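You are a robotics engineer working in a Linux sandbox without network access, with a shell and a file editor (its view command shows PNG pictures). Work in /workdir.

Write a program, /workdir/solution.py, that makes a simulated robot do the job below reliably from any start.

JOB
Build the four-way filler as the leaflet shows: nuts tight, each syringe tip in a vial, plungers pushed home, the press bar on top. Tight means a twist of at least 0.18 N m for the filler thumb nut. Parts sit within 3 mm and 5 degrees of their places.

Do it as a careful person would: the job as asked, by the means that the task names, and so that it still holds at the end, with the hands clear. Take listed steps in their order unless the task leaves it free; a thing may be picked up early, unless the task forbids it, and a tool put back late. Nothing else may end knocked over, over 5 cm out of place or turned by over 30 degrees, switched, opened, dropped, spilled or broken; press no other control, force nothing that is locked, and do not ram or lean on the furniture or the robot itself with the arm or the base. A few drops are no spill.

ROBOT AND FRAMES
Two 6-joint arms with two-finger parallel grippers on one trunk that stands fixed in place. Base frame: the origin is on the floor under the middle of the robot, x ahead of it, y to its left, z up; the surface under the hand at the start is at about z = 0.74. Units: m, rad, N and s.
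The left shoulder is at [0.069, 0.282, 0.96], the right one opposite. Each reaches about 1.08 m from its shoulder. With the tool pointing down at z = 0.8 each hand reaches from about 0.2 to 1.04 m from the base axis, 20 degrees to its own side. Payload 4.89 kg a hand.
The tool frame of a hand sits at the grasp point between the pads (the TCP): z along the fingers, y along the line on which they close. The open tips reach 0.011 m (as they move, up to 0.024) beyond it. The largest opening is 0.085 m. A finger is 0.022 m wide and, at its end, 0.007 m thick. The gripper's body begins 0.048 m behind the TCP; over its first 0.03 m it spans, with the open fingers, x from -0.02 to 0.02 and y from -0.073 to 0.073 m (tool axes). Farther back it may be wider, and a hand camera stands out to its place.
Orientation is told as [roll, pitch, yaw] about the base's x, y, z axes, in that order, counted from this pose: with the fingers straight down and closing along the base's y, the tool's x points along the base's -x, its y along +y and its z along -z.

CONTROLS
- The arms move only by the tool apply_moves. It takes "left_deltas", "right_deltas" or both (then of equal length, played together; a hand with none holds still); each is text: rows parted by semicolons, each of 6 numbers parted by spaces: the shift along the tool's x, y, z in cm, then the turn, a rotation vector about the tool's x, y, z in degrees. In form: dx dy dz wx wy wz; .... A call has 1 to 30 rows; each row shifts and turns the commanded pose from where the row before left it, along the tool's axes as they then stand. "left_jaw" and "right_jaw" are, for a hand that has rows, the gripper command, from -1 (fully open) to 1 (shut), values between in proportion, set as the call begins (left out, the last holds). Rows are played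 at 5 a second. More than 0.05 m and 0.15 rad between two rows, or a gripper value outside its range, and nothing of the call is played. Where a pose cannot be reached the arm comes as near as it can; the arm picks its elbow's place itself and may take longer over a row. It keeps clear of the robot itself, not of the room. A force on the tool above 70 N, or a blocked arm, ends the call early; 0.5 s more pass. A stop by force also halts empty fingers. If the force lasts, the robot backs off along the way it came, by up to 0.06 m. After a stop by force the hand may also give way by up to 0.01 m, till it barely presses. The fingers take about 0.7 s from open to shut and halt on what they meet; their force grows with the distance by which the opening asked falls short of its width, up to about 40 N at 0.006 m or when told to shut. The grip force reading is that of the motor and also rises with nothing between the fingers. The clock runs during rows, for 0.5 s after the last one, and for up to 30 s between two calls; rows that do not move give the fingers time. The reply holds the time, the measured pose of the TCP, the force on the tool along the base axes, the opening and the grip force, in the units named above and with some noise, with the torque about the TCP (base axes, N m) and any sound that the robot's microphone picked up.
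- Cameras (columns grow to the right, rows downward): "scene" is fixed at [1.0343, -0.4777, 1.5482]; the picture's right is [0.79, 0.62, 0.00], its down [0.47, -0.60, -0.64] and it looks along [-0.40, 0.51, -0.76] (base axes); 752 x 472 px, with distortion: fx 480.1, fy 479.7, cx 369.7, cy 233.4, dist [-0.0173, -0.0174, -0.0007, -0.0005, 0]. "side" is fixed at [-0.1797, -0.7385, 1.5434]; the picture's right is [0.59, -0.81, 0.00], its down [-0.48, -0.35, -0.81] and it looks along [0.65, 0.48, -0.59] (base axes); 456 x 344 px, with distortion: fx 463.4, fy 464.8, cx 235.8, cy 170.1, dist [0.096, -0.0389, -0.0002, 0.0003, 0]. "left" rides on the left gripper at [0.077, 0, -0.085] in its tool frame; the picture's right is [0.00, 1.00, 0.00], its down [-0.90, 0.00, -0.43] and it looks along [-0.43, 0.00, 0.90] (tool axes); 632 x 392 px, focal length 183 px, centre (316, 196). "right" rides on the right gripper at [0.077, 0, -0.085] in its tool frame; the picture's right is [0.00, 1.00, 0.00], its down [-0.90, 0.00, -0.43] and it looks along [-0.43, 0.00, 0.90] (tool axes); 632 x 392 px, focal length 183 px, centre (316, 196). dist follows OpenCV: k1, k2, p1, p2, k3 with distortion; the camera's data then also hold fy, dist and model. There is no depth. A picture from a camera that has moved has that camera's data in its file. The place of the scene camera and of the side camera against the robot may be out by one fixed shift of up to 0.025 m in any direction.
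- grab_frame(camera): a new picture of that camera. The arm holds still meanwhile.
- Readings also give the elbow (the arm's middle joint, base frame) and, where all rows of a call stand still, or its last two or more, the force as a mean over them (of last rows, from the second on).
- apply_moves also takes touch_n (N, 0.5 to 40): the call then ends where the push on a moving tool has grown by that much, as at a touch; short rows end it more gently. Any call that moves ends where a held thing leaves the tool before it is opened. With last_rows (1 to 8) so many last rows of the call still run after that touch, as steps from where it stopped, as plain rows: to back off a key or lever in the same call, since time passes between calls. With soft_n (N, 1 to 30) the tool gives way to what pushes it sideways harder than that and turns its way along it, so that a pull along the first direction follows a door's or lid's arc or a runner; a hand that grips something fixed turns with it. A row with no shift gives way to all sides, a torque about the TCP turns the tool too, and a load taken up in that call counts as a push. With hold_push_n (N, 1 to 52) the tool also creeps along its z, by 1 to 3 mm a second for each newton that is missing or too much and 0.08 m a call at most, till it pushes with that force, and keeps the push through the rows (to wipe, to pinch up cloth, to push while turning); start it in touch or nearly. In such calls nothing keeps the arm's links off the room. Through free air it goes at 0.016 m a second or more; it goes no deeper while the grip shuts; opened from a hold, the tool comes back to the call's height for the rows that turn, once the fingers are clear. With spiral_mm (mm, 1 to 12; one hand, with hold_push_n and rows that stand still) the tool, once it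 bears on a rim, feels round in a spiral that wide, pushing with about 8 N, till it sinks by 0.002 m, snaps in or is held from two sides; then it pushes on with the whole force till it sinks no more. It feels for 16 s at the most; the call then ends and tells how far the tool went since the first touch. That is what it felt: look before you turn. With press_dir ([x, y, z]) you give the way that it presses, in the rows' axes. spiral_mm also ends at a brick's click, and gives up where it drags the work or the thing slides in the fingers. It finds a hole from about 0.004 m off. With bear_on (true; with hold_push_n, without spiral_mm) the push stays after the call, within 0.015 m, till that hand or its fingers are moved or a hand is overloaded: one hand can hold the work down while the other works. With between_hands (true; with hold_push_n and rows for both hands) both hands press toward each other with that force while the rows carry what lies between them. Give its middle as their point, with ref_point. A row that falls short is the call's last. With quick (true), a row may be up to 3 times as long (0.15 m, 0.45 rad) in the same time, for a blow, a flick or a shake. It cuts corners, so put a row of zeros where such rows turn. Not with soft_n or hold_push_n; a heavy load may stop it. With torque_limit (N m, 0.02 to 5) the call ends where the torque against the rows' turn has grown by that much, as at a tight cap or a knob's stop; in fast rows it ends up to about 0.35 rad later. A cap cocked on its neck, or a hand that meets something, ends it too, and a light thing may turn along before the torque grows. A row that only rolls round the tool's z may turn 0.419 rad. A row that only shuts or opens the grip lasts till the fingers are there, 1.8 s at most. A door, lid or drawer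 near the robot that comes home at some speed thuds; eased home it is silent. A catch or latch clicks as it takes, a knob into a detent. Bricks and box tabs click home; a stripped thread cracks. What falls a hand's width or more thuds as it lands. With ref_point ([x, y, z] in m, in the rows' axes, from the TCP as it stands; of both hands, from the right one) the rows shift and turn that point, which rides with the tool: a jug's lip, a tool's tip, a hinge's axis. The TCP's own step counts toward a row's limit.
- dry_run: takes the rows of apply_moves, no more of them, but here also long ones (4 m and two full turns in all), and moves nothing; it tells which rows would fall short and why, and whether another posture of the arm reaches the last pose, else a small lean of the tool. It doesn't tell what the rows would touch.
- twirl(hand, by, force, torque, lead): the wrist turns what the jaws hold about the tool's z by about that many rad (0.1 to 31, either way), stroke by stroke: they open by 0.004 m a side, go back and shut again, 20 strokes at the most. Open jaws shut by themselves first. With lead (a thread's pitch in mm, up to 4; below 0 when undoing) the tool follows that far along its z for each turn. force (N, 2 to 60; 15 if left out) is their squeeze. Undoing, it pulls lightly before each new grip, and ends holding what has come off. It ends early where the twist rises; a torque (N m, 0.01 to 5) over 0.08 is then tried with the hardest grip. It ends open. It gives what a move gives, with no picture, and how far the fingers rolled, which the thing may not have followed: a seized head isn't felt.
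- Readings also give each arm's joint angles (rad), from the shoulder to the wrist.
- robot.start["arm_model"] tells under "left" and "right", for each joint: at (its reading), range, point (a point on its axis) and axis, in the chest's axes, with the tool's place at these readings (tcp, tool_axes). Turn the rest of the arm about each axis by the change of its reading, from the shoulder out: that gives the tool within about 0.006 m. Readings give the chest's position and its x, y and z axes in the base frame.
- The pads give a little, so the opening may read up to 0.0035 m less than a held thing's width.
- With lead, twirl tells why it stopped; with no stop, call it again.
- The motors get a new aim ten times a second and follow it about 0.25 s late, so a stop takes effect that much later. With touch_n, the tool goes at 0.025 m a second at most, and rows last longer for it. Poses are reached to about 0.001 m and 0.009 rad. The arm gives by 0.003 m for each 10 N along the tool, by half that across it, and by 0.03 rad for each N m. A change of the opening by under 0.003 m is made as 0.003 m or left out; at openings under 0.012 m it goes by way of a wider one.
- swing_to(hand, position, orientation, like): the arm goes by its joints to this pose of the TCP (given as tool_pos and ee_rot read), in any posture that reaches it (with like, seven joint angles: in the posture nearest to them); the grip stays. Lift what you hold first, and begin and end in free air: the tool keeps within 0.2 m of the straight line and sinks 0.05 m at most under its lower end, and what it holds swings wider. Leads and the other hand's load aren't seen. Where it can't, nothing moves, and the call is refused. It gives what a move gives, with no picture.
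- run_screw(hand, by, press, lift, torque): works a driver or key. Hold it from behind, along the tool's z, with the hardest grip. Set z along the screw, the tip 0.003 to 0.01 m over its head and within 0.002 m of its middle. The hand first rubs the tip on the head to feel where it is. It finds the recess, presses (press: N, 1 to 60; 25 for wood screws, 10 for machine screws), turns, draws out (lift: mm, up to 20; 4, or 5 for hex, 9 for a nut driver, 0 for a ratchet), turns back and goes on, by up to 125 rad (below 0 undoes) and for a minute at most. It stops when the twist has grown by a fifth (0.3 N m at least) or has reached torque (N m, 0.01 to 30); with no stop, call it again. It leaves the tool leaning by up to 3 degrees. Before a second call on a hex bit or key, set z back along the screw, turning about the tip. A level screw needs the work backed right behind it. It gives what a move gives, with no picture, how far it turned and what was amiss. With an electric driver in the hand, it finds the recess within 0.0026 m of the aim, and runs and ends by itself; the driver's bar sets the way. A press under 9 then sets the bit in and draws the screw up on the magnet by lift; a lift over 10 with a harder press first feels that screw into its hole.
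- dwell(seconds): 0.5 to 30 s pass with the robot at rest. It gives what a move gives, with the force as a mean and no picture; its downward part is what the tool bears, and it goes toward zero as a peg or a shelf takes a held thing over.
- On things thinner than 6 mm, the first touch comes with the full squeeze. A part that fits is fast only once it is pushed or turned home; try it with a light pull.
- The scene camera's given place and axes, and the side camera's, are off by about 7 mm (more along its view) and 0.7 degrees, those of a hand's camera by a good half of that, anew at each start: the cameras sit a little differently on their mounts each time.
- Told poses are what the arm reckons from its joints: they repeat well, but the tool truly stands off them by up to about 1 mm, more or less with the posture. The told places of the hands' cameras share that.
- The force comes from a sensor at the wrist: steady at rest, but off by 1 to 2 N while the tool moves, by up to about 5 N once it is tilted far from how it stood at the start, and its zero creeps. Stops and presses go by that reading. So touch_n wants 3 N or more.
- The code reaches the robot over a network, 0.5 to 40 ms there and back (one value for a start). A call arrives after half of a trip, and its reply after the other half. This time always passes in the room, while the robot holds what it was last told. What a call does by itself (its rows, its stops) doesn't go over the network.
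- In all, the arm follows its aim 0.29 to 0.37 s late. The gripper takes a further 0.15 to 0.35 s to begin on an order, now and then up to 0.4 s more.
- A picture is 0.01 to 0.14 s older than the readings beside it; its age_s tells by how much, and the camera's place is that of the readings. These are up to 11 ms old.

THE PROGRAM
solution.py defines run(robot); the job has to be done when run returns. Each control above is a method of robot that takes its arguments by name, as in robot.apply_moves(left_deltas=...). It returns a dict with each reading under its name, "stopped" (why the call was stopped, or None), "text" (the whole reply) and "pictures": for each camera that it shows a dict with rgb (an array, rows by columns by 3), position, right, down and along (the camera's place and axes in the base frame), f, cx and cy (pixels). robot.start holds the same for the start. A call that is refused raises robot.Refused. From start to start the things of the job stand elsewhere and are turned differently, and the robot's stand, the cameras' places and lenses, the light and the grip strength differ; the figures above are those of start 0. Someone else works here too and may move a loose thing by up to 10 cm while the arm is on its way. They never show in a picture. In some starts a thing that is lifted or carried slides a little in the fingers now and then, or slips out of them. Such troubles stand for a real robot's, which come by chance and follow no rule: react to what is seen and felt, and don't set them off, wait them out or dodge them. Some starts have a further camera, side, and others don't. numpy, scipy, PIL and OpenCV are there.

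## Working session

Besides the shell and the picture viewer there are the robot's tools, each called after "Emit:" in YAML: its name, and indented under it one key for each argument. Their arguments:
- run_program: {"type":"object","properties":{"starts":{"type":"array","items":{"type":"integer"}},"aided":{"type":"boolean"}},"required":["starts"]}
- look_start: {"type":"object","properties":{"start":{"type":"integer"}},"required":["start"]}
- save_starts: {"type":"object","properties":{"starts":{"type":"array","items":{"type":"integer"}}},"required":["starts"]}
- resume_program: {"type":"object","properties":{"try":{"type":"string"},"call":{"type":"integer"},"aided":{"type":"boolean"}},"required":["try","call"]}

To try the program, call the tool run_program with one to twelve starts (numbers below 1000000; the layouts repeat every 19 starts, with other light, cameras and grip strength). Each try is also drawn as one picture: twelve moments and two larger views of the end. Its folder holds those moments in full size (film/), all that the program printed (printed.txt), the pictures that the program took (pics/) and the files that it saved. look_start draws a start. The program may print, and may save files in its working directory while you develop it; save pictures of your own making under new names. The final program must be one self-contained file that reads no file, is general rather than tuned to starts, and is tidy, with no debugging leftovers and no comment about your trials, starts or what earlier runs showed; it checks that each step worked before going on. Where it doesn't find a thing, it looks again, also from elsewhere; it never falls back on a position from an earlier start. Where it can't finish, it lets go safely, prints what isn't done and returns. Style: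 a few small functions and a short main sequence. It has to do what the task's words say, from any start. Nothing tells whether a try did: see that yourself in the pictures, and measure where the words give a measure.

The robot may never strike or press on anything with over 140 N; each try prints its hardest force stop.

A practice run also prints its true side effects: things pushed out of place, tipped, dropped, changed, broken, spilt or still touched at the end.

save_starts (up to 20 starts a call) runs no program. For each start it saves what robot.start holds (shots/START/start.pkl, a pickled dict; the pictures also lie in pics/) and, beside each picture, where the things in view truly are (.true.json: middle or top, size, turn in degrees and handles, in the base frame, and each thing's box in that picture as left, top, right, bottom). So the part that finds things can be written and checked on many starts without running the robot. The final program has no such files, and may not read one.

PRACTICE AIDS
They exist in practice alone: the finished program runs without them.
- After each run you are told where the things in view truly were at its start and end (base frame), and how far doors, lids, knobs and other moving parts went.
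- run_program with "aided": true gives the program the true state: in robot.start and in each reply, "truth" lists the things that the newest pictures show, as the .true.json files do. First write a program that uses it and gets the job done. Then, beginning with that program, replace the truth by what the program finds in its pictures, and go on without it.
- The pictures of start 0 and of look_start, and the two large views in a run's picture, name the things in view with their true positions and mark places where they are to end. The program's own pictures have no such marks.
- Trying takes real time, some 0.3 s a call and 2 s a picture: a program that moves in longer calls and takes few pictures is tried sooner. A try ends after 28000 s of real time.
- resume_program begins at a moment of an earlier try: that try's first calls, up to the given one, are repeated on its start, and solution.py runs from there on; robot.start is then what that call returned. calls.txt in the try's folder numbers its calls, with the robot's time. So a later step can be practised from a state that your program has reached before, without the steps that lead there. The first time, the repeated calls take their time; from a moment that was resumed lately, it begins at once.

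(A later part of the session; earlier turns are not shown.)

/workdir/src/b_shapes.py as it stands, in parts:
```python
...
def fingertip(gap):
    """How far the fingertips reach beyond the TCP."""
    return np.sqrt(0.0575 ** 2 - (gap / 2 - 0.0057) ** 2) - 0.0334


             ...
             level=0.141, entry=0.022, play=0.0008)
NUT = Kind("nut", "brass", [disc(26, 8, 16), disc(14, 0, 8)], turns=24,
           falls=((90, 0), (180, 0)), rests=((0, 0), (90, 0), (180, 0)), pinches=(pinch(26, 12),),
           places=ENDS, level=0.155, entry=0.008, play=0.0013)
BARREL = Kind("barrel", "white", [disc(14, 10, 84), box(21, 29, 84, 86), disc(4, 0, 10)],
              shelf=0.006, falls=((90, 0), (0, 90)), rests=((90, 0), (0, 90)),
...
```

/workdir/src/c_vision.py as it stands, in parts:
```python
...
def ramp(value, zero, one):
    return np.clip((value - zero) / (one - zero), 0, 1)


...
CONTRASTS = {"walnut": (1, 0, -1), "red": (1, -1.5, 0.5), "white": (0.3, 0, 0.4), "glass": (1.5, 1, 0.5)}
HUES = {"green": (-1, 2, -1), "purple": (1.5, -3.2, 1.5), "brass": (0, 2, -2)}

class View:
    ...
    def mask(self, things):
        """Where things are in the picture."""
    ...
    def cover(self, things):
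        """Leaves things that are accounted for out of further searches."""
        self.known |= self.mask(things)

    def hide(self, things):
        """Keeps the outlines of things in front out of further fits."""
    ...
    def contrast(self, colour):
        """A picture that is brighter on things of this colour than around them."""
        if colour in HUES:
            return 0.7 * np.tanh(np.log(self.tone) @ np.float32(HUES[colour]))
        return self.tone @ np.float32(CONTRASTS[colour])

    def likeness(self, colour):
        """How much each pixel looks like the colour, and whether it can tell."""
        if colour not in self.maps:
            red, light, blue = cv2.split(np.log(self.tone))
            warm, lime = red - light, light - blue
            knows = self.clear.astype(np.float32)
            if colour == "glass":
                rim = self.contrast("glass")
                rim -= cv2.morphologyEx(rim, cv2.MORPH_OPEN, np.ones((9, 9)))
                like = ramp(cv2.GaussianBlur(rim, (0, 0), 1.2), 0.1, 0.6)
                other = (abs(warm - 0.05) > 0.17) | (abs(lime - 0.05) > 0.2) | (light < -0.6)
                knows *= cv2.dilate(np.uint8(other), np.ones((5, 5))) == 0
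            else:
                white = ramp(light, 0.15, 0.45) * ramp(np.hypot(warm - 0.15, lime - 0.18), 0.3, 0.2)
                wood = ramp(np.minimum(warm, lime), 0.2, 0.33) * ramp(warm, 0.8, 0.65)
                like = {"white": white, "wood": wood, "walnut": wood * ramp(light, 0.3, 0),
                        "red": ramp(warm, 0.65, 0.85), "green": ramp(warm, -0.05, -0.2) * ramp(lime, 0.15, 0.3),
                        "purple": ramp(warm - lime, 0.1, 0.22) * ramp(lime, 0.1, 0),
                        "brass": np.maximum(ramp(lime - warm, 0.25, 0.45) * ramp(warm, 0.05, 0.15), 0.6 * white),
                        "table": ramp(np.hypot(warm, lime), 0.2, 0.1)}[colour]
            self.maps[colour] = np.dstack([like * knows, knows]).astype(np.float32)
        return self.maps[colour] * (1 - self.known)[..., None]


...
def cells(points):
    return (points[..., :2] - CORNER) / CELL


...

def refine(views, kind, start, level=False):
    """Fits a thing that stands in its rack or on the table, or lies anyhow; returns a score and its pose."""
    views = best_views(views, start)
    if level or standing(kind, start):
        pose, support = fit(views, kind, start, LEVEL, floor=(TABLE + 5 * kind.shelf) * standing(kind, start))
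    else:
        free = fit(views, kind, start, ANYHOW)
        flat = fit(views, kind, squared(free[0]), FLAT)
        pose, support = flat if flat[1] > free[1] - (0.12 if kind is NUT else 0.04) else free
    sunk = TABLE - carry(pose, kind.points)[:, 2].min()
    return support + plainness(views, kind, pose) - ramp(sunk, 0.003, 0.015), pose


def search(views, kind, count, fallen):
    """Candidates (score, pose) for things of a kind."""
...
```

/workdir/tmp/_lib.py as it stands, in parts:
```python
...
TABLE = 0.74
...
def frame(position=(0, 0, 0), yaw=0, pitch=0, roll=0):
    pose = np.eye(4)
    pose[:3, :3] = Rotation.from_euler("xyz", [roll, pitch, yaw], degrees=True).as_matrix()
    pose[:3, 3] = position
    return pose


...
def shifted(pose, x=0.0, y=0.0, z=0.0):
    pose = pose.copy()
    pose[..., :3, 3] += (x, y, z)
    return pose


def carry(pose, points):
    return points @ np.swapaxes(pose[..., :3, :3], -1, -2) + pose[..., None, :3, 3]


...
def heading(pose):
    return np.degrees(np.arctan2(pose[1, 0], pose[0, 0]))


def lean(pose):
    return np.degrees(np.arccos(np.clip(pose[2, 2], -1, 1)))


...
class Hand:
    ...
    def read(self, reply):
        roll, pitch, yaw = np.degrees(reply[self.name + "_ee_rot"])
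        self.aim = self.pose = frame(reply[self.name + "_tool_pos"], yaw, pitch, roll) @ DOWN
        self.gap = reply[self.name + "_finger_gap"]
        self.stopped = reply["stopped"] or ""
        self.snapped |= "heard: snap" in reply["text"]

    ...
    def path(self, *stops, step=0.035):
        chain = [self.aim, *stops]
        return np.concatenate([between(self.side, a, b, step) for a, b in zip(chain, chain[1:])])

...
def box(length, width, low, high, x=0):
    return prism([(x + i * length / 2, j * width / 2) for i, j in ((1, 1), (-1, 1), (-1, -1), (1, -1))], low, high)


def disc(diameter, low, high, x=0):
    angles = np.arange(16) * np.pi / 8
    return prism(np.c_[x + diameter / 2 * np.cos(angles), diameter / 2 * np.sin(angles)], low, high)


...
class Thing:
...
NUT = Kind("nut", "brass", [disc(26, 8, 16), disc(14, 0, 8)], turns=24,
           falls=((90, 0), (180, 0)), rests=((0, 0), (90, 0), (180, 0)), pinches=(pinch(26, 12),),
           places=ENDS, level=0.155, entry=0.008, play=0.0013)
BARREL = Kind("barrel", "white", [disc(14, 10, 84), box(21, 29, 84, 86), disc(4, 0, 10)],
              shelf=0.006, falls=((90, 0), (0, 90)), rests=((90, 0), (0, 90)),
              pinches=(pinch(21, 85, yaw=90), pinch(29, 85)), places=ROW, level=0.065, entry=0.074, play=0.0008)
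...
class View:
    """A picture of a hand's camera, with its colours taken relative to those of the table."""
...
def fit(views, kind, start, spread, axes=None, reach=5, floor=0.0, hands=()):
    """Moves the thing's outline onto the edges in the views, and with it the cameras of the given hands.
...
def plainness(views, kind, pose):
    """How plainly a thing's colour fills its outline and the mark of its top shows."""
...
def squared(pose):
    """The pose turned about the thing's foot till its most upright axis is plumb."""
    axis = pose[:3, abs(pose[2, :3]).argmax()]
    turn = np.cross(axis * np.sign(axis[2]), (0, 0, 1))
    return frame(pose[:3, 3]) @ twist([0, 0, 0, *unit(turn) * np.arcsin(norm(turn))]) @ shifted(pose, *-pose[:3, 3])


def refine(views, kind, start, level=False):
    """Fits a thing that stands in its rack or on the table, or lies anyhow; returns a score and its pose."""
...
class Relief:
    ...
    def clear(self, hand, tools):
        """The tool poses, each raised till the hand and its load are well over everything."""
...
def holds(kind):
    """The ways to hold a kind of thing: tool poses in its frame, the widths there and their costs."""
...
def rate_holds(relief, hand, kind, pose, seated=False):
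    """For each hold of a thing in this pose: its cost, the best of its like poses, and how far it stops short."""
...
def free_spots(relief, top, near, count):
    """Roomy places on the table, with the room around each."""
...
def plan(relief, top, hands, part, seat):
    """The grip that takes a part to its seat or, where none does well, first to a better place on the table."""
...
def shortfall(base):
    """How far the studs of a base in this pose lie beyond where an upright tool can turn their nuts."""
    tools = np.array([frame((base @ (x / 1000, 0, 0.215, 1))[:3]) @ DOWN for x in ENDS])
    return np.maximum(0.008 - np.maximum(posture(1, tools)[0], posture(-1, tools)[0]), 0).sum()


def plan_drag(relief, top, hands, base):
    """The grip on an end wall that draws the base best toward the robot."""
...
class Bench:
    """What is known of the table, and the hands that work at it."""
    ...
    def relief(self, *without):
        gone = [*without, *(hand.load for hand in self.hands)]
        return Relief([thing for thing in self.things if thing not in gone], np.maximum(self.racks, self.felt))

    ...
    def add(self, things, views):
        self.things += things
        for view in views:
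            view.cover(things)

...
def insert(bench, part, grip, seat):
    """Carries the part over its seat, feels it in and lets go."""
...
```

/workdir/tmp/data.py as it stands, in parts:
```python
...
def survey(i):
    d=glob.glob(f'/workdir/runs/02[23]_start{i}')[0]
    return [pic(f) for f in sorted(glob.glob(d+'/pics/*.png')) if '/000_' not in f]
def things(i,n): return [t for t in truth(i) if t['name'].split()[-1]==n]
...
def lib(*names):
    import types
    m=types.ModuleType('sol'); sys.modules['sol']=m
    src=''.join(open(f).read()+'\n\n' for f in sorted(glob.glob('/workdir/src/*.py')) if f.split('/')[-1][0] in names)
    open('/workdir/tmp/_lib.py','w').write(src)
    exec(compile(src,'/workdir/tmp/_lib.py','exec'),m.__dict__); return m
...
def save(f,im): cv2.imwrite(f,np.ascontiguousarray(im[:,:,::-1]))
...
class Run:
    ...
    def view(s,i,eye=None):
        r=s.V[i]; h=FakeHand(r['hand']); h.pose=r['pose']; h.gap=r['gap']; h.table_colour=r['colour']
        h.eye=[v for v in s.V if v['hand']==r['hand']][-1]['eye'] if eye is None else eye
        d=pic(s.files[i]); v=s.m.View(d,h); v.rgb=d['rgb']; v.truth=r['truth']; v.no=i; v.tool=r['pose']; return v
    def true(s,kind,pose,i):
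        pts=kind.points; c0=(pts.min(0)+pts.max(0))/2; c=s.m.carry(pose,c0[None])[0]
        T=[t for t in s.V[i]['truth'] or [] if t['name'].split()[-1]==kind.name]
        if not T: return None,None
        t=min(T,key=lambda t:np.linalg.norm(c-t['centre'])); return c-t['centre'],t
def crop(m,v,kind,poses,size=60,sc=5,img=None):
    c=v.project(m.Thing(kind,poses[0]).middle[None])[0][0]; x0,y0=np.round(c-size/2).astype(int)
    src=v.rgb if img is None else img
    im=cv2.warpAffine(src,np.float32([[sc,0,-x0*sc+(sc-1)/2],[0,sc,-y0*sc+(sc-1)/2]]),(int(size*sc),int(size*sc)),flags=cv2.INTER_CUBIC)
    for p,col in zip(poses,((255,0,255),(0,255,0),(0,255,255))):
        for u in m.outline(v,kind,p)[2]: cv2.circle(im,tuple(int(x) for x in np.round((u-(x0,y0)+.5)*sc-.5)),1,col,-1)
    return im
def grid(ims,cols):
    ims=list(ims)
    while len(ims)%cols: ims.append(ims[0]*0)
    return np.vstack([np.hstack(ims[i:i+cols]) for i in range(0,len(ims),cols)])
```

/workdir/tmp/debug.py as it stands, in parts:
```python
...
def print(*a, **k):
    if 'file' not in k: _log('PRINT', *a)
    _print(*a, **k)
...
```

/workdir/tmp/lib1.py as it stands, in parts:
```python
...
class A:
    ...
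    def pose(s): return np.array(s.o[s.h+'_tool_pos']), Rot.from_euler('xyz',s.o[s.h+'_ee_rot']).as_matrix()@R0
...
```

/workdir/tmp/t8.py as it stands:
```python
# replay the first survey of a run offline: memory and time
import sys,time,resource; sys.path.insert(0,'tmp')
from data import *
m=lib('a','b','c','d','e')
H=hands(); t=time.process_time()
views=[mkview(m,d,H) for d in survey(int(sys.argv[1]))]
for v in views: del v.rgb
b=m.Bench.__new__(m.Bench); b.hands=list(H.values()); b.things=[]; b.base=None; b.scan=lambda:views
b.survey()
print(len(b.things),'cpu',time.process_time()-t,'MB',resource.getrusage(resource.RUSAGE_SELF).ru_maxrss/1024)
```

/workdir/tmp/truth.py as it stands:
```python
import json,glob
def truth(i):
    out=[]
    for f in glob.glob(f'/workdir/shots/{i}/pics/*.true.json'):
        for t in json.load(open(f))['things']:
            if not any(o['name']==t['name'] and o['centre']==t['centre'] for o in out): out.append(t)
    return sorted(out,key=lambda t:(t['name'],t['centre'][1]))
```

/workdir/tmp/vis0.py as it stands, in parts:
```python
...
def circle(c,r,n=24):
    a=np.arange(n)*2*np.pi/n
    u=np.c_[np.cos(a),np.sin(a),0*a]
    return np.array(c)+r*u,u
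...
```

```bash
cd /workdir
python3 - <<'E'
import re
p='/workdir/src/c_vision.py'; s=open(p).read()
s=s.replace('''        self.known |= self.mask(things)
''','''        self.known |= self.mask(things)
        self.maps = {}
''')
s=s.replace('''            knows = self.clear.astype(np.float32)
''','''            knows = np.float32(self.clear > self.known)
''')
s=s.replace('''            self.maps[colour] = np.dstack([like * knows, knows]).astype(np.float32)
        return self.maps[colour] * (1 - self.known)[..., None]''','''            self.maps[colour] = np.dstack([like * knows, knows]).astype(np.float32)
        return self.maps[colour]''')
open(p,'w').write(s)
E
python3 tmp/t8.py 0
cat >> tmp/data.py <<'E'
def resurvey(m,R,first,last,prep=None,suspect=None):
    """offline Bench from the views first..last of a run"""
    views=[R.view(i) for i in range(first,last+1)]
    H={}
    for v in views: v.hand=H.setdefault(v.hand.name,v.hand)
    b=m.Bench.__new__(m.Bench); b.hands=[H['left'],H['right']]; b.things=[]; b.base=None; b.scan=lambda:views; b.look_around=lambda *a:[]
    b.racks,b.felt=np.full((2,*m.GRID),m.TABLE,np.float32)
    for h in b.hands: h.load=None
    if prep: prep(b)
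    b.survey(suspect); b.views=views; return b
def show(m,relief,f='/workdir/tmp/o.png',marks=(),box=(0.4,1.3,-0.7,0.6),sc=1.5):
    im=cv2.applyColorMap(np.uint8(np.clip(np.sqrt(np.clip((relief.all-m.TABLE)/0.25,0,1))*255,0,255)),cv2.COLORMAP_TURBO)
    for p in marks: cv2.circle(im,tuple(int(x) for x in m.cells(np.array(p))),2,(255,255,255),-1)
    (x0,y0),(x1,y1)=m.cells(np.array([[box[0],box[2]],[box[1],box[3]]])).astype(int)
    im=im[y0:y1,x0:x1].transpose(1,0,2)[::-1,::-1]
    im=cv2.resize(np.ascontiguousarray(im),None,fx=sc,fy=sc,interpolation=cv2.INTER_NEAREST)
    if f: cv2.imwrite(f,im)
    return im
E
cat > tmp/t9.py <<'E'
import sys; sys.path.insert(0,'tmp')
from data import *
m=lib('a','b','c','d','e')
R=Run(m,'runs/025_start8'); b=resurvey(m,R,0,17)
b.base.pose=[f for f in R.F if f['who']=='calibrate'][-1]['pose']
print(b.things[0].pose[:3,3],m.heading(b.things[0].pose),m.shortfall(b.base.pose))
a=show(m,b.relief(),None,sc=1.1)
try: print(m.plan_drag(b.relief(b.base),b.top,b.hands,b.base.pose).goal)
except m.Setback as e: print(e)
pickle.dump((b.racks,b.top,[(t.kind.name,t.pose) for t in b.things]),open('tmp/st8.pkl','wb'))
R=Run(m,'runs/025_start5'); b=resurvey(m,R,0,17)
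print(b.things[0].pose[:3,3],m.heading(b.things[0].pose))
pickle.dump((b.racks,b.top,[(t.kind.name,t.pose) for t in b.things]),open('tmp/st5.pkl','wb'))
cv2.imwrite('tmp/o.png',np.hstack([a,show(m,b.relief(),None,sc=1.1)]))
E
python3 tmp/t9.py
```

```text
20 cpu 11.563845848 MB 342.8359375
[ 1.026 -0.055  0.74 ] -1.7708146786670398 0.065970014977047
[[-0.326 -0.946  0.     0.883]
 [ 0.946 -0.326 -0.    -0.055]
 [ 0.     0.     1.     0.74 ]
 [ 0.     0.     0.     1.   ]]
[ 1.049 -0.129  0.74 ] -4.6085351144803495
```

View /workdir/tmp/o.png

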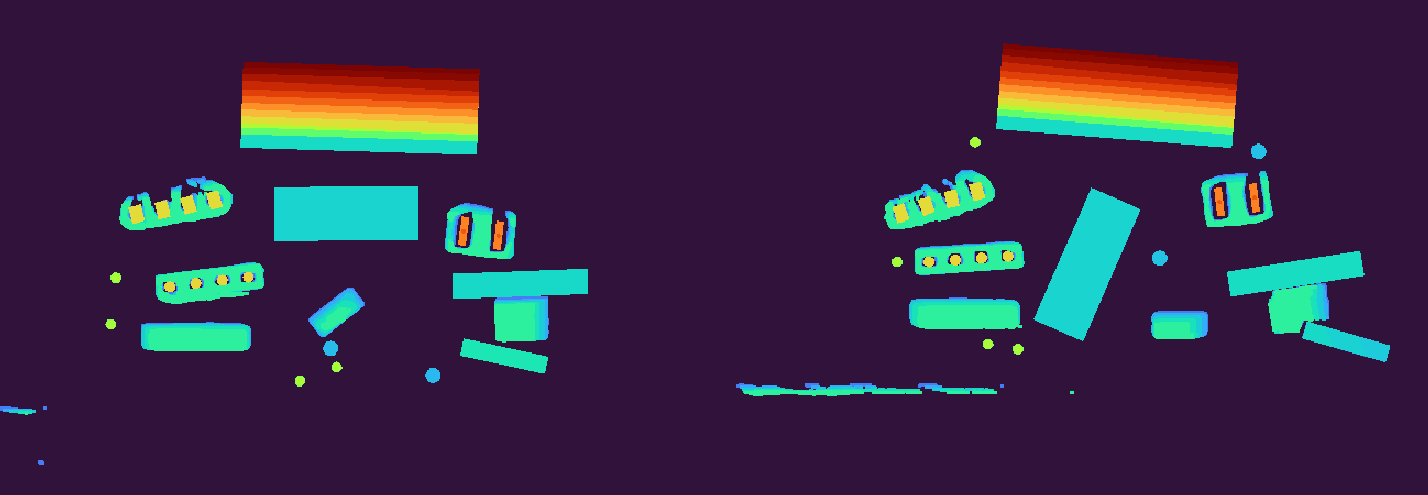

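```bash
cd /workdir && cat > tmp/t9.py <<'E'
import sys; sys.path.insert(0,'tmp')
from data import *
m=lib('a','b','c','d','e')
R=Run(m,'runs/025_start5')
base=[f for f in R.F if f['who']=='track_base'][-1]['pose']
def prep(b):
    b.base=m.Thing(m.BASE,base)
    for k in (m.VIAL,m.UPRIGHT,m.PLATE):
        for p in k.places:
            s=m.frame((p/1000,0,k.level)); b.things.append(m.Thing(k,base@s,s))
b=resurvey(m,R,105,125,prep)
nuts=[t for t in b.things if t.kind is m.NUT]
print([(t.middle,m.lean(t.pose)) for t in nuts], b.things[0].pose[:3,3])
show(m,b.relief(),sc=1.3)
for part in nuts:
  rel=b.relief(part); seat=base@m.frame((-.105,0,m.NUT.level))
  for h in b.hands:
    c=m.rate_holds(rel,h,m.NUT,part.pose)[0]; T=m.holds(m.NUT)[0]
    print(h.name,np.isfinite(c).sum(),sorted({round(180-m.lean(t)) for t in T[np.isfinite(c)]}),c.min(), m.rate_holds(rel,h,m.NUT,seat,True)[0].min())
  print(list(m.free_spots(rel,b.top,seat[:2,3],3)))
  try: g=m.plan(rel,b.top,b.hands,part,seat); print(g.hand.name,g.goal[:3,3],m.lean(g.goal))
  except m.Setback as e: print(e)
E
python3 tmp/t9.py
```

```text
[(array([ 1.024, -0.393,  0.752]), np.float64(0.0)), (array([ 0.835, -0.621,  0.752]), np.float64(22.238741626853894))] [ 1.048 -0.129  0.74 ]
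left 0 [] inf inf
right 35 [15, 30, 45, 60] 0.46487602853040016 0.45050714950206383
[(array([0.794, 0.34 ]), np.float32(0.11105738)), (array([0.858, 0.442]), np.float32(0.156)), (array([0.724, 0.438]), np.float32(0.112))]
no grip reaches the nut
left 0 [] inf inf
right 49 [0, 15, 30, 45, 60, 75] 0.11070021798440462 0.45050714950206383
[(array([0.794, 0.34 ]), np.float32(0.11105738)), (array([ 0.834, -0.616]), np.float32(0.10990699)), (array([0.858, 0.442]), np.float32(0.156))]
right [ 0.881 -0.117  0.895] 2.744055594411071e-05
```

View /workdir/tmp/o.png

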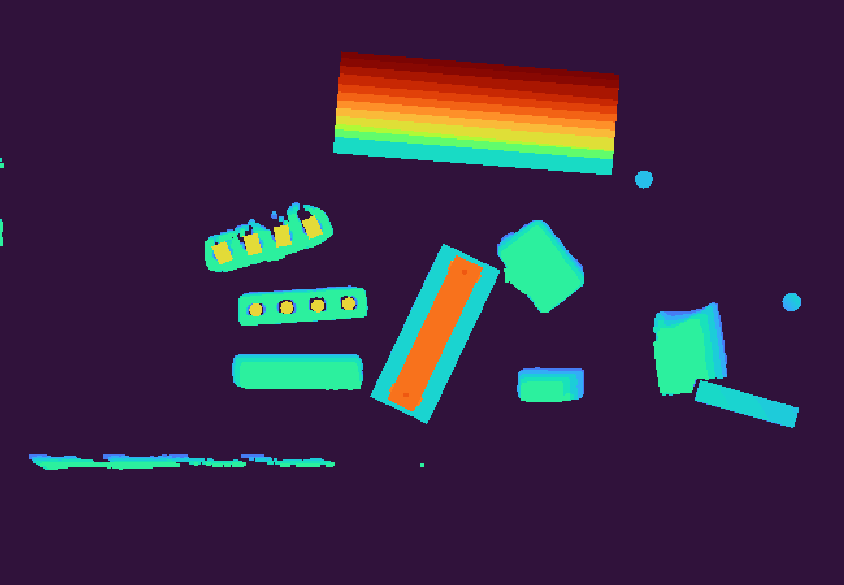

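```bash
cd /workdir && cat > tmp/t10.py <<'E'
import sys; sys.path.insert(0,'tmp')
from data import *
m=lib('a','b','c','d')
runs=[Run(m,d) for d in sorted(glob.glob('runs/025_*')) if glob.glob(d+'/dbg.pkl')]
jobs=[]; seen=set()
for R in runs:
    n=0
    for f in R.F:
        if f['kind']=='nut' and f['who']=='examine' and (R.d,f['views'][0]) not in seen and n<4:
            seen.add((R.d,f['views'][0])); n+=1
            jobs.append((R,f,[R.view(i,R.V[i]['eye']) for i in f['views']]))
old=m.View.contrast
def mk(fn):
    def c(s,colour):
        r,g,b=cv2.split(np.log(s.tone)); return fn(r-g,g-b,g).astype(np.float32)
    return c
T=np.tanh
for name,fn in dict(old=lambda w,l,g:.7*T(2*l), a=lambda w,l,g:.45*T(2*l)+.45*T(2*(l-w)), b=lambda w,l,g:.7*T(l)+.3*T(2*(l-w)), c=lambda w,l,g:.7*T(2*l-w), d=lambda w,l,g:.5*T(2*l-w)+.3*T(l-w)+.2*T(g)).items():
    m.View.contrast=mk(fn); E=[]
    for R,f,vs in jobs:
        s,p=m.refine(vs,m.NUT,f['start']); e,t=R.true(m.NUT,p,max(f['views']))
        if t and np.linalg.norm(e)<.01: E.append((np.hypot(*e[:2])*1000,e[2]*1000,m.lean(p),t['tilt'],s))
    E=np.array(E); tl=E[:,3]>5
    print(name,'flat: xy %.2f z %.2f tiltmax %.1f score %.2f'%(E[~tl,0].mean(),E[~tl,1].mean(),E[~tl,2].max(),E[~tl,4].mean()),'tilted',np.round(E[tl],1).tolist())
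m.View.contrast=old
jobs=[(R,f,[R.view(i,R.V[i]['eye']) for i in f['views']]) for R in runs for f in R.F if f['kind']=='barrel' and f['who'] in('pick',) and m.lean(f['start'])<1][:16]
for d in (13,14,15,16,17,18):
    m.BARREL.solids[0]=m.disc(d,10,84); E=[]
    for R,f,vs in jobs:
        p,s=m.fit(vs,m.BARREL,f['start'],f['spread'],f['axes'],f['reach'],f['floor']); e,t=R.true(m.BARREL,p,max(f['views']))
        if np.linalg.norm(e)<.01: E.append((np.hypot(*e[:2])*1000,s,m.plainness(vs,m.BARREL,p)))
    print(d,np.mean(E,0),len(E))
E
python3 tmp/t10.py
```

```text
old flat: xy 0.46 z 0.59 tiltmax 12.2 score 1.51 tilted [[7.3, 1.3, 90.0, 90.0, 1.0], [1.9, -1.8, 0.0, 20.0, 0.8], [2.0, -2.1, 0.0, 20.0, 0.7], [1.9, -1.4, 0.0, 20.0, 0.8]]
a flat: xy 0.46 z 0.46 tiltmax 0.0 score 1.48 tilted [[7.5, 0.7, 90.0, 90.0, 1.0], [1.9, 0.6, 0.0, 20.0, 1.2], [2.0, -0.0, 0.0, 20.0, 1.1], [1.9, 0.5, 0.0, 20.0, 1.2]]
b flat: xy 0.51 z 0.59 tiltmax 11.2 score 1.46 tilted [[7.6, 0.7, 90.0, 90.0, 1.0], [2.0, 0.6, 0.0, 20.0, 1.2], [2.0, -0.2, 0.0, 20.0, 1.1], [2.0, 0.2, 0.0, 20.0, 1.1]]
c flat: xy 0.51 z 0.61 tiltmax 12.4 score 1.48 tilted [[7.3, 0.9, 90.0, 90.0, 1.0], [1.9, 0.3, 0.0, 20.0, 1.1], [1.9, -0.8, 0.0, 20.0, 1.0], [2.0, -0.1, 0.0, 20.0, 1.0]]
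d flat: xy 0.52 z 0.43 tiltmax 0.0 score 1.48 tilted [[7.5, 1.1, 90.0, 90.0, 1.0], [1.8, 0.2, 0.0, 20.0, 1.2], [1.8, 0.1, 0.0, 20.0, 1.2], [1.9, 0.0, 0.0, 20.0, 1.2]]
13 [0.741 0.472 0.614] 16
14 [1.028 0.524 0.603] 16
15 [0.986 0.672 0.6  ] 16
16 [0.686 0.74  0.599] 16
17 [0.532 0.77  0.599] 16
18 [0.611 0.78  0.593] 16
```

```bash
cd /workdir && python3 - <<'E'
p='/workdir/src/c_vision.py'; s=open(p).read()
s=s.replace('''HUES = {"green": (-1, 2, -1), "purple": (1.5, -3.2, 1.5), "brass": (0, 2, -2)}''','''HUES = {"green": [(-1, 2, -1)], "purple": [(1.5, -3.2, 1.5)], "brass": [(0, 2, -2), (-2, 4, -2)]}''')
s=s.replace('''            return 0.7 * np.tanh(np.log(self.tone) @ np.float32(HUES[colour]))''','''            return 0.8 * np.tanh(np.log(self.tone) @ np.float32(HUES[colour]).T).mean(-1)''')
open(p,'w').write(s)
p='/workdir/src/b_shapes.py'; s=open(p).read()
s=s.replace('[disc(14, 10, 84), box(21, 29, 84, 86), disc(4, 0, 10)]','[disc(17.4, 10, 84), box(21, 29, 84, 86), disc(4, 0, 10)]')
open(p,'w').write(s)
E
cat > tmp/t10.py <<'E'
import sys; sys.path.insert(0,'tmp')
from data import *
m=lib('a','b','c','d'); ims=[]
for d,sel in (('runs/025_start9',lambda f:f['views'][-1] in (52,)),('runs/025_start5',lambda f:m.lean(f['start'])>60)):
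    R=Run(m,d); seen=set()
    for f in R.F:
        if f['kind']=='nut' and f['who']=='examine' and sel(f) and max(f['views']) not in seen:
            seen.add(max(f['views'])); vs=[R.view(i,R.V[i]['eye']) for i in f['views']]
            free,s=m.fit(vs,m.NUT,f['start'],m.ANYHOW); sc,p=m.refine(vs,m.NUT,f['start'])
            c=m.search(vs,m.NUT,-1,False)+m.search(vs,m.NUT,-1,True)
            print(d,f['views'],s,m.lean(free),R.true(m.NUT,free,max(f['views'])),sc)
            print([(round(a,2),round(m.lean(q)),np.round(R.true(m.NUT,q,max(f['views']))[0]*1000).tolist()) for a,q in sorted(c,key=lambda x:-x[0])[:6]])
            ims+=[crop(m,v,m.NUT,[free,p],44,5) for v in vs]
save('tmp/o.png',grid(ims[:12],6))
E
python3 tmp/t10.py
```

```text
runs/025_start9 [50, 51, 52] 0.62544674 14.661035257768814 (array([ 0.   ,  0.001, -0.001]), {'name': 'filler thumb nut', 'centre': [0.536, -0.34, 0.755], 'size': [0.026, 0.026, 0.016], 'yaw': 15.0, 'tilt': 20, 'foot_top_z': [0.742, 0.768]}) 1.1831471508700382
[(np.float64(1.16), 0, [1.0, 2.0, 1.0]), (np.float64(1.15), 180, [0.0, 2.0, 8.0]), (np.float64(1.15), 180, [0.0, 2.0, 8.0]), (np.float64(0.91), 90, [0.0, -2.0, 5.0]), (np.float64(0.87), 90, [1.0, 4.0, 2.0]), (np.float64(0.68), 180, [-2.0, -1.0, -4.0])]
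runs/025_start5 [97, 99, 98] 0.85365856 176.42994905334447 (None, None) 1.4917954284211863Traceback (most recent call last):
  File "/workdir/tmp/t10.py", line 12, in <module>
    print([(round(a,2),round(m.lean(q)),np.round(R.true(m.NUT,q,max(f['views']))[0]*1000).tolist()) for a,q in sorted(c,key=lambda x:-x[0])[:6]])
                                                 ~~~~~~~~~~~~~~~~~~~~~~~~~~~~~~~~~~^~~~~
TypeError: unsupported operand type(s) for *: 'NoneType' and 'int'
```

View /workdir/tmp/o.png

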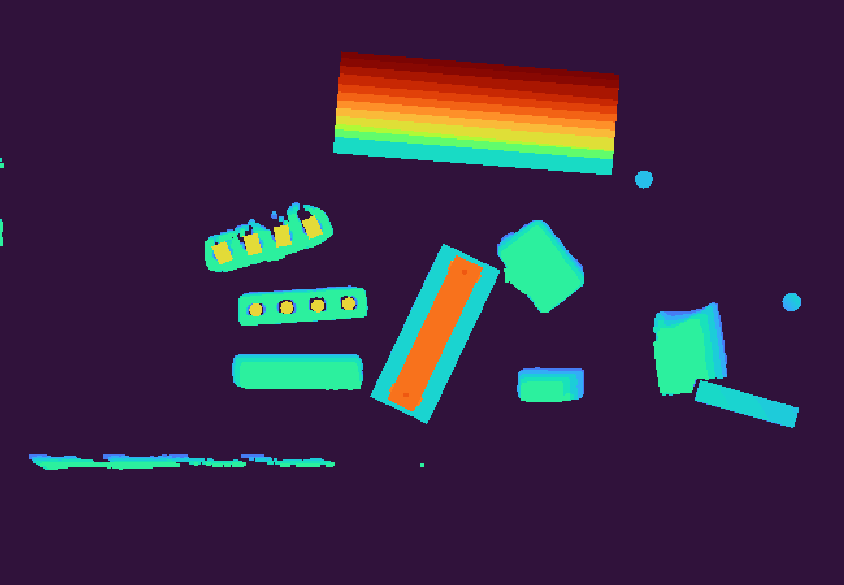

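```bash
cd /workdir && sed -i 's/print(\[(round(a,2).*/print([(round(float(a),2),round(m.lean(q)),np.round(m.Thing(m.NUT,q).middle*1000).tolist()) for a,q in sorted(c,key=lambda x:-x[0])[:5]])/; s/,R.true(m.NUT,free,max(f\[.views.\])),sc)/,sc)/' tmp/t10.py && python3 - <<'E'
p='/workdir/src/c_vision.py'; s=open(p).read()
s=s.replace('''    sunk = TABLE - carry(pose, kind.points)[:, 2].min()
    return support + plainness(views, kind, pose) - ramp(sunk, 0.003, 0.015), pose''','''    height = carry(pose, kind.points)[:, 2].min() - TABLE
    odd = ramp(height, -0.003, -0.015) + 0.2 * ramp(height - kind.shelf, 0.002, 0.02)
    return support + plainness(views, kind, pose) - odd, pose''')
open(p,'w').write(s)
E
python3 tmp/t10.py
```

```text
runs/025_start9 [50, 51, 52] 0.62544674 14.661035257768814 1.1184376048719495
[(1.1, 0, [537.0, -338.0, 760.0]), (1.0, 180, [536.0, -338.0, 759.0]), (1.0, 180, [536.0, -338.0, 759.0]), (0.85, 90, [536.0, -340.0, 757.0]), (0.85, 90, [537.0, -338.0, 760.0])]
runs/025_start5 [97, 99, 98] 0.85365856 176.42994905334447 1.4917954284211863
[(1.49, 180, [798.0, -172.0, 745.0]), (1.49, 180, [798.0, -172.0, 745.0]), (1.17, 0, [799.0, -172.0, 745.0]), (0.98, 0, [1028.0, -394.0, 750.0]), (0.88, 131, [799.0, -172.0, 745.0])]
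```

View /workdir/tmp/o.png

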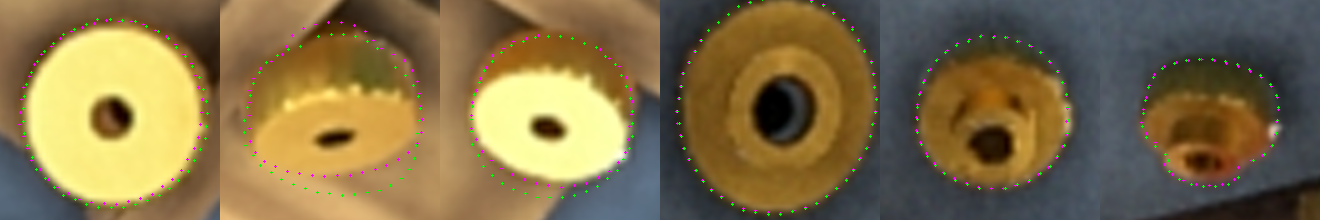

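```bash
cd /workdir && cat > tmp/t10.py <<'E'
import sys; sys.path.insert(0,'tmp')
from data import *
m=lib('a','b','c','d')
runs=[Run(m,d) for d in sorted(glob.glob('runs/025_*')) if glob.glob(d+'/dbg.pkl')]
jobs=[]; seen=set()
for R in runs:
    n=0
    for f in R.F:
        if f['kind']=='nut' and f['who']=='examine' and (R.d,f['views'][0]) not in seen and n<3:
            seen.add((R.d,f['views'][0])); n+=1
            jobs.append((R,f,[R.view(i,R.V[i]['eye']) for i in f['views']]))
for h,hub,D in ((8,14,26),(7,14,26),(6,14,26),(5,14,26),(6,12,26),(6,14,25)):
    m.NUT.solids[:]=[m.disc(D,h,16),m.disc(hub,0,h)]; E=[]
    for R,f,vs in jobs:
        p,s=m.fit(vs,m.NUT,f['start'],m.ANYHOW); q,s2=m.fit(vs,m.NUT,m.squared(p),m.FLAT); e,t=R.true(m.NUT,p,max(f['views']))
        if t and np.linalg.norm(e)<.01: E.append((np.hypot(*e[:2])*1000,e[2]*1000,m.lean(p),t['tilt'],s,s-s2))
    E=np.array(E); tl=E[:,3]>5
    print(h,hub,D,'flat: xy %.2f z %.2f tilt %.1f max %.1f sup %.2f gainmax %.2f'%(E[~tl,0].mean(),E[~tl,1].mean(),E[~tl,2].mean(),E[~tl,2].max(),E[~tl,4].mean(),E[~tl,5].max()),'tilted',np.round(E[tl],2).tolist())
E
python3 tmp/t10.py
```

```text
8 14 26 flat: xy 0.62 z 1.17 tilt 8.5 max 13.4 sup 0.87 gainmax 0.11 tilted [[7.24, 0.89, 92.56, 90.0, 0.58, -0.05], [0.86, -0.78, 14.66, 20.0, 0.63, 0.01], [0.93, -1.12, 15.1, 20.0, 0.59, 0.01]]
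7 14 26 flat: xy 0.57 z 1.47 tilt 9.9 max 13.8 sup 0.84 gainmax 0.13 tilted [[6.88, 0.85, 93.53, 90.0, 0.65, 0.04], [1.86, 1.37, 2.75, 20.0, 0.6, -0.0], [0.89, -0.63, 17.97, 20.0, 0.55, -0.02]]
6 14 26 flat: xy 0.58 z 1.71 tilt 10.8 max 17.1 sup 0.83 gainmax 0.16 tilted [[6.36, 0.87, 94.63, 90.0, 0.67, 0.02], [1.91, 2.09, 2.12, 20.0, 0.61, 0.01], [1.05, 0.21, 20.49, 20.0, 0.53, -0.05]]
5 14 26 flat: xy 0.58 z 1.81 tilt 10.7 max 16.5 sup 0.82 gainmax 0.16 tilted [[5.99, 1.13, 95.63, 90.0, 0.66, 0.04], [1.99, 2.48, 2.75, 20.0, 0.6, 0.03], [1.99, 2.84, 5.38, 20.0, 0.55, 0.0]]
6 12 26 flat: xy 0.61 z 1.29 tilt 7.6 max 17.1 sup 0.82 gainmax 0.13 tilted [[6.51, 0.91, 93.81, 90.0, 0.71, 0.07], [1.93, 1.98, 4.43, 20.0, 0.59, -0.02], [0.92, -0.45, 18.85, 20.0, 0.59, 0.09]]
6 14 25 flat: xy 0.65 z 1.72 tilt 12.8 max 19.9 sup 0.85 gainmax 0.18 tilted [[6.56, 1.42, 95.92, 90.0, 0.66, 0.09], [1.94, 2.21, 4.69, 20.0, 0.59, 0.02], [1.6, 0.06, 16.97, 20.0, 0.54, -0.04]]
```

```bash
cd /workdir && sed -i 's/for h,hub,D in .*/for h,hub,D in ((8,12.5,26),(9,12.5,26),(7,12.5,26),(8,10,26),(8,12.5,26.6),(8,12.5,25.4)):/' tmp/t10.py && python3 tmp/t10.py
```

```text
8 12.5 26 flat: xy 0.60 z 1.11 tilt 9.2 max 13.3 sup 0.86 gainmax 0.11 tilted [[7.29, 0.98, 92.67, 90.0, 0.62, -0.01], [0.96, -0.84, 13.36, 20.0, 0.63, 0.03], [0.84, -1.12, 15.36, 20.0, 0.55, -0.03]]
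9 12.5 26 flat: xy 0.62 z 0.66 tilt 7.9 max 12.9 sup 0.87 gainmax 0.08 tilted [[7.98, 1.28, 89.38, 90.0, 0.57, 0.04], [0.88, -1.25, 12.0, 20.0, 0.63, 0.05], [0.91, -1.52, 13.47, 20.0, 0.58, 0.04]]
7 12.5 26 flat: xy 0.54 z 1.49 tilt 9.9 max 14.1 sup 0.85 gainmax 0.15 tilted [[6.88, 0.9, 94.37, 90.0, 0.68, 0.0], [1.79, 1.14, 3.05, 20.0, 0.62, 0.0], [0.88, -0.74, 17.72, 20.0, 0.58, -0.02]]
8 10 26 flat: xy 0.61 z 0.90 tilt 9.9 max 14.8 sup 0.85 gainmax 0.13 tilted [[7.63, 0.94, 91.1, 90.0, 0.69, 0.01], [0.72, -0.76, 15.1, 20.0, 0.66, 0.05], [0.76, -1.13, 15.74, 20.0, 0.56, -0.04]]
8 12.5 26.6 flat: xy 0.58 z 0.97 tilt 9.3 max 13.9 sup 0.86 gainmax 0.10 tilted [[7.24, 0.84, 92.4, 90.0, 0.62, -0.02], [0.73, -0.66, 14.77, 20.0, 0.65, 0.04], [0.86, -1.04, 14.99, 20.0, 0.57, -0.01]]
8 12.5 25.4 flat: xy 0.59 z 1.13 tilt 9.5 max 14.0 sup 0.87 gainmax 0.14 tilted [[7.39, 1.09, 93.61, 90.0, 0.6, -0.01], [1.03, -1.02, 13.72, 20.0, 0.6, -0.0], [1.09, -1.35, 15.07, 20.0, 0.58, -0.01]]
```

```bash
cd /workdir && python3 - <<'E'
p='/workdir/src/c_vision.py'; s=open(p).read()
s=s.replace('''        pose, support = flat if flat[1] > free[1] - (0.12 if kind is NUT else 0.04) else free
    height = carry(pose, kind.points)[:, 2].min() - TABLE
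    odd = ramp(height, -0.003, -0.015) + 0.2 * ramp(height - kind.shelf, 0.002, 0.02)
''','''        doubt = 0.04 if kind is not NUT else 0.15 if hover(kind, flat[0]) < 0.003 else -0.03
        pose, support = flat if flat[1] > free[1] - doubt else free
    odd = ramp(hover(kind, pose), -0.003, -0.015) + 0.2 * ramp(hover(kind, pose) - kind.shelf, 0.002, 0.02)
''')
s=s.replace('''def refine(views''','''def hover(kind, pose):
    """How high a thing's lowest point is over the table."""
    return carry(pose, kind.points)[:, 2].min() - TABLE


def refine(views''')
open(p,'w').write(s)
p='/workdir/src/b_shapes.py'; s=open(p).read()
s=s.replace('[disc(26, 8, 16), disc(14, 0, 8)]','[disc(26, 8, 16), disc(12.5, 0, 8)]')
open(p,'w').write(s)
E
cat > tmp/t11.py <<'E'
import sys; sys.path.insert(0,'tmp')
from data import *
m=lib('a','b','c','d')
runs=[Run(m,d) for d in sorted(glob.glob('runs/025_*')) if glob.glob(d+'/dbg.pkl')]
PADS=m.frame((0,0,.015))
def see(view,kind,held):
    found=[]
    for slide in np.arange(0,0.05,0.004):
        start=m.shifted(held,z=-slide)
        if slide==0 or m.carry(m.inv(view.tool)@start,kind.points)[:,2].min()<m.fingertip(view.hand.gap):
            pose,sup=m.fit([view],kind,start,m.IN_HAND,view.tool@PADS)
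            found.append((sup+m.plainness([view],kind,pose),slide,pose))
    return found
for kind in m.PARTS:
    J=[(R,f) for R in runs for f in [f for f in R.F if f['kind']==kind.name and f['who']=='see_load' and m.lean(f['start'])<5][:3]][:14]
    J=[(R,f,R.view(f['views'][0],R.V[f['views'][0]]['eye'])) for R,f in J]
    for d in (0,6,14):
        out=[]
        for R,f,v in J:
            F=see(v,kind,m.shifted(f['start'],z=d/1000)); s,sl,p=max(F,key=lambda o:o[0]-.08*(o[1]>0))
            out.append(f"{(p-f['start'])[2,3]*1000:.0f}"+(f"({s:.1f})" if d==0 else ''))
        print(kind.name,d,*out)
E
python3 tmp/t11.py
```

```text
vial 0 0(1.2) -0(1.2) -0(1.4) 0(1.6) -1(0.8) -0(0.8) 0(1.5) -0(1.4) 0(1.5) -1(1.6) 0(1.0) -7(0.9) 0(1.3) 0(1.2)
vial 6 1 1 -1 1 -1 -1 -1 -6 -1 -2 1 -5 1 -1
vial 14 1 1 -1 1 -1 -1 -1 -6 -1 -2 1 -5 1 -1
upright 0 -27(1.6) -28(1.6) -0(1.6) 0(1.6) 0(1.9) 0(1.9) -0(1.6) 0(1.5) 0(1.4) -31(1.6) 0(0.0) -0(0.1) -0(1.5) 0(1.5)
upright 6 -29 -30 -1 -18 2 2 -1 -2 -33 -30 6 6 -1 -2
upright 14 -29 -30 -1 -18 2 2 -1 -2 -33 -30 14 10 -1 -2
plate 0 -0(1.7) 0(1.8) -0(1.8) 0(1.8) -0(1.7) -0(1.8) 0(1.9)
plate 6 0 0 0 0 0 0 0
plate 14 -0 -0 -1 0 -0 -1 -0
nut 0 -5(1.4) -6(1.4) -0(1.4) -2(1.7) -3(1.4) -2(1.0) -6(1.6) -5(1.5) -6(1.4) -6(1.4) -5(1.6) -8(1.7) 0(1.1)
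nut 6 -4 -7 -4 -1 -7 -2 -7 -7 -7 -4 -7 -7 4
nut 14 -4 -7 -4 -1 -7 -2 -7 -7 -7 -4 -7 -7 -1
barrel 0 -15(0.7) -0(0.8) -7(0.8) -10(1.7) 0(0.2) -0(1.1) 0(1.1) 0(0.3) 0(1.0) 0(0.9) -7(0.3) 3(1.1) 1(1.1)
barrel 6 -16 6 -8 -9 6 -1 -3 7 7 7 8 6 4
barrel 14 -16 -7 -8 -9 9 -1 -3 9 15 7 12 6 2
plunger 0 -0(1.3) -0(1.2) 0(1.2) -1(1.4) -0(1.3) -0(1.3) -1(1.3) 1(1.2) -0(1.2)
plunger 6 -1 1 -1 -2 5 -4 -4 2 -4
plunger 14 -1 1 -1 -2 -1 -4 -4 2 -4
bar 0 0(1.9) 1(2.1) -0(1.9) 0(1.6) -4(1.9)
bar 6 -1 -1 -1 0 -2
bar 14 -1 -1 -1 0 -2
```

```bash
cd /workdir && cat > tmp/stats.py <<'E'
# stats.py prefix : per kind: pick error, in-hand error before/after fit, pecks
import sys,glob,re,collections,numpy as np
S=collections.defaultdict(lambda:collections.defaultdict(list))
num=lambda s:np.array([float(x) for x in s.split()])
for f in sorted(glob.glob(f'runs/{sys.argv[1]}*/log.txt')):
    kind=None
    for l in open(f):
        k=re.search(r'======== (\w+)',l)
        if k: kind=k[1]
        k=re.search(r'fit (pick|see_load|track_base|\w*seat\w*) (\w+) v\d+ sup ([\d.]+) pl ([-\d.]+) moved\[(.*?)\] err\[(.*?)\]',l)
        if k:
            mv,e=num(k[5]),num(k[6])
            if np.linalg.norm(e)<15:
                S[kind][k[1]].append(np.hypot(*e[:2])); S[kind][k[1]+'_before'].append(np.hypot(*(e-mv)[:2]))
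        k=re.search(r'  peck (\d+)',l)
        if k: S[kind]['pecks'].append(int(k[1]))
for kind,d in S.items():
    print(kind,*[f'{n} {np.median(d[n+"_before"]):.1f}>{np.median(d[n]):.1f}/{max(d[n+"_before"]):.1f}>{max(d[n]):.1f}' for n in d if n+'_before' in d],'pecks',sorted(d['pecks'])[::max(1,len(d['pecks'])//8)],max(d['pecks'],default=0))
E
python3 tmp/stats.py 025
```

```text
None pick 0.6>0.5/1.0>1.1 pecks [] 0
vial pick 2.0>0.9/4.3>1.7 see_load 0.7>0.8/1.9>2.5 track_base 0.3>0.3/1.3>1.3 pecks [1, 1, 1, 1, 1, 1, 2, 4, 5, 9] 23
upright pick 1.7>0.8/3.0>1.4 see_load 0.6>0.7/1.6>1.5 track_base 0.5>0.9/1.7>2.4 pecks [0, 1, 1, 1, 2, 6, 11, 30] 55
plate pick 0.4>0.5/0.8>0.7 see_load 0.3>0.3/1.1>1.0 pecks [1, 1, 1, 1, 1, 1, 3] 3
nut pick 0.5>0.8/2.3>2.1 see_load 0.6>0.4/10.1>7.9 track_base 0.9>0.6/1.6>2.5 pecks [1, 1, 1, 1, 1, 1, 1, 1, 1, 1, 2] 2
barrel pick 0.9>0.7/3.3>2.4 see_load 1.1>0.9/2.9>3.4 track_base 0.6>0.6/2.7>1.0 pecks [1, 1, 1, 1, 1, 1, 1, 1, 1, 55, 55] 55
plunger track_base 0.7>0.5/1.4>0.9 pick 1.3>0.7/3.2>1.1 see_load 0.5>0.4/1.2>0.6 pecks [1, 1, 1, 1, 1, 1, 1, 2, 3, 3, 3, 11] 11
bar pick 0.8>0.5/1.3>1.0 see_load 0.3>0.4/0.4>1.0 track_base 0.4>0.5/0.8>0.9 pecks [1, 1, 5] 5
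```

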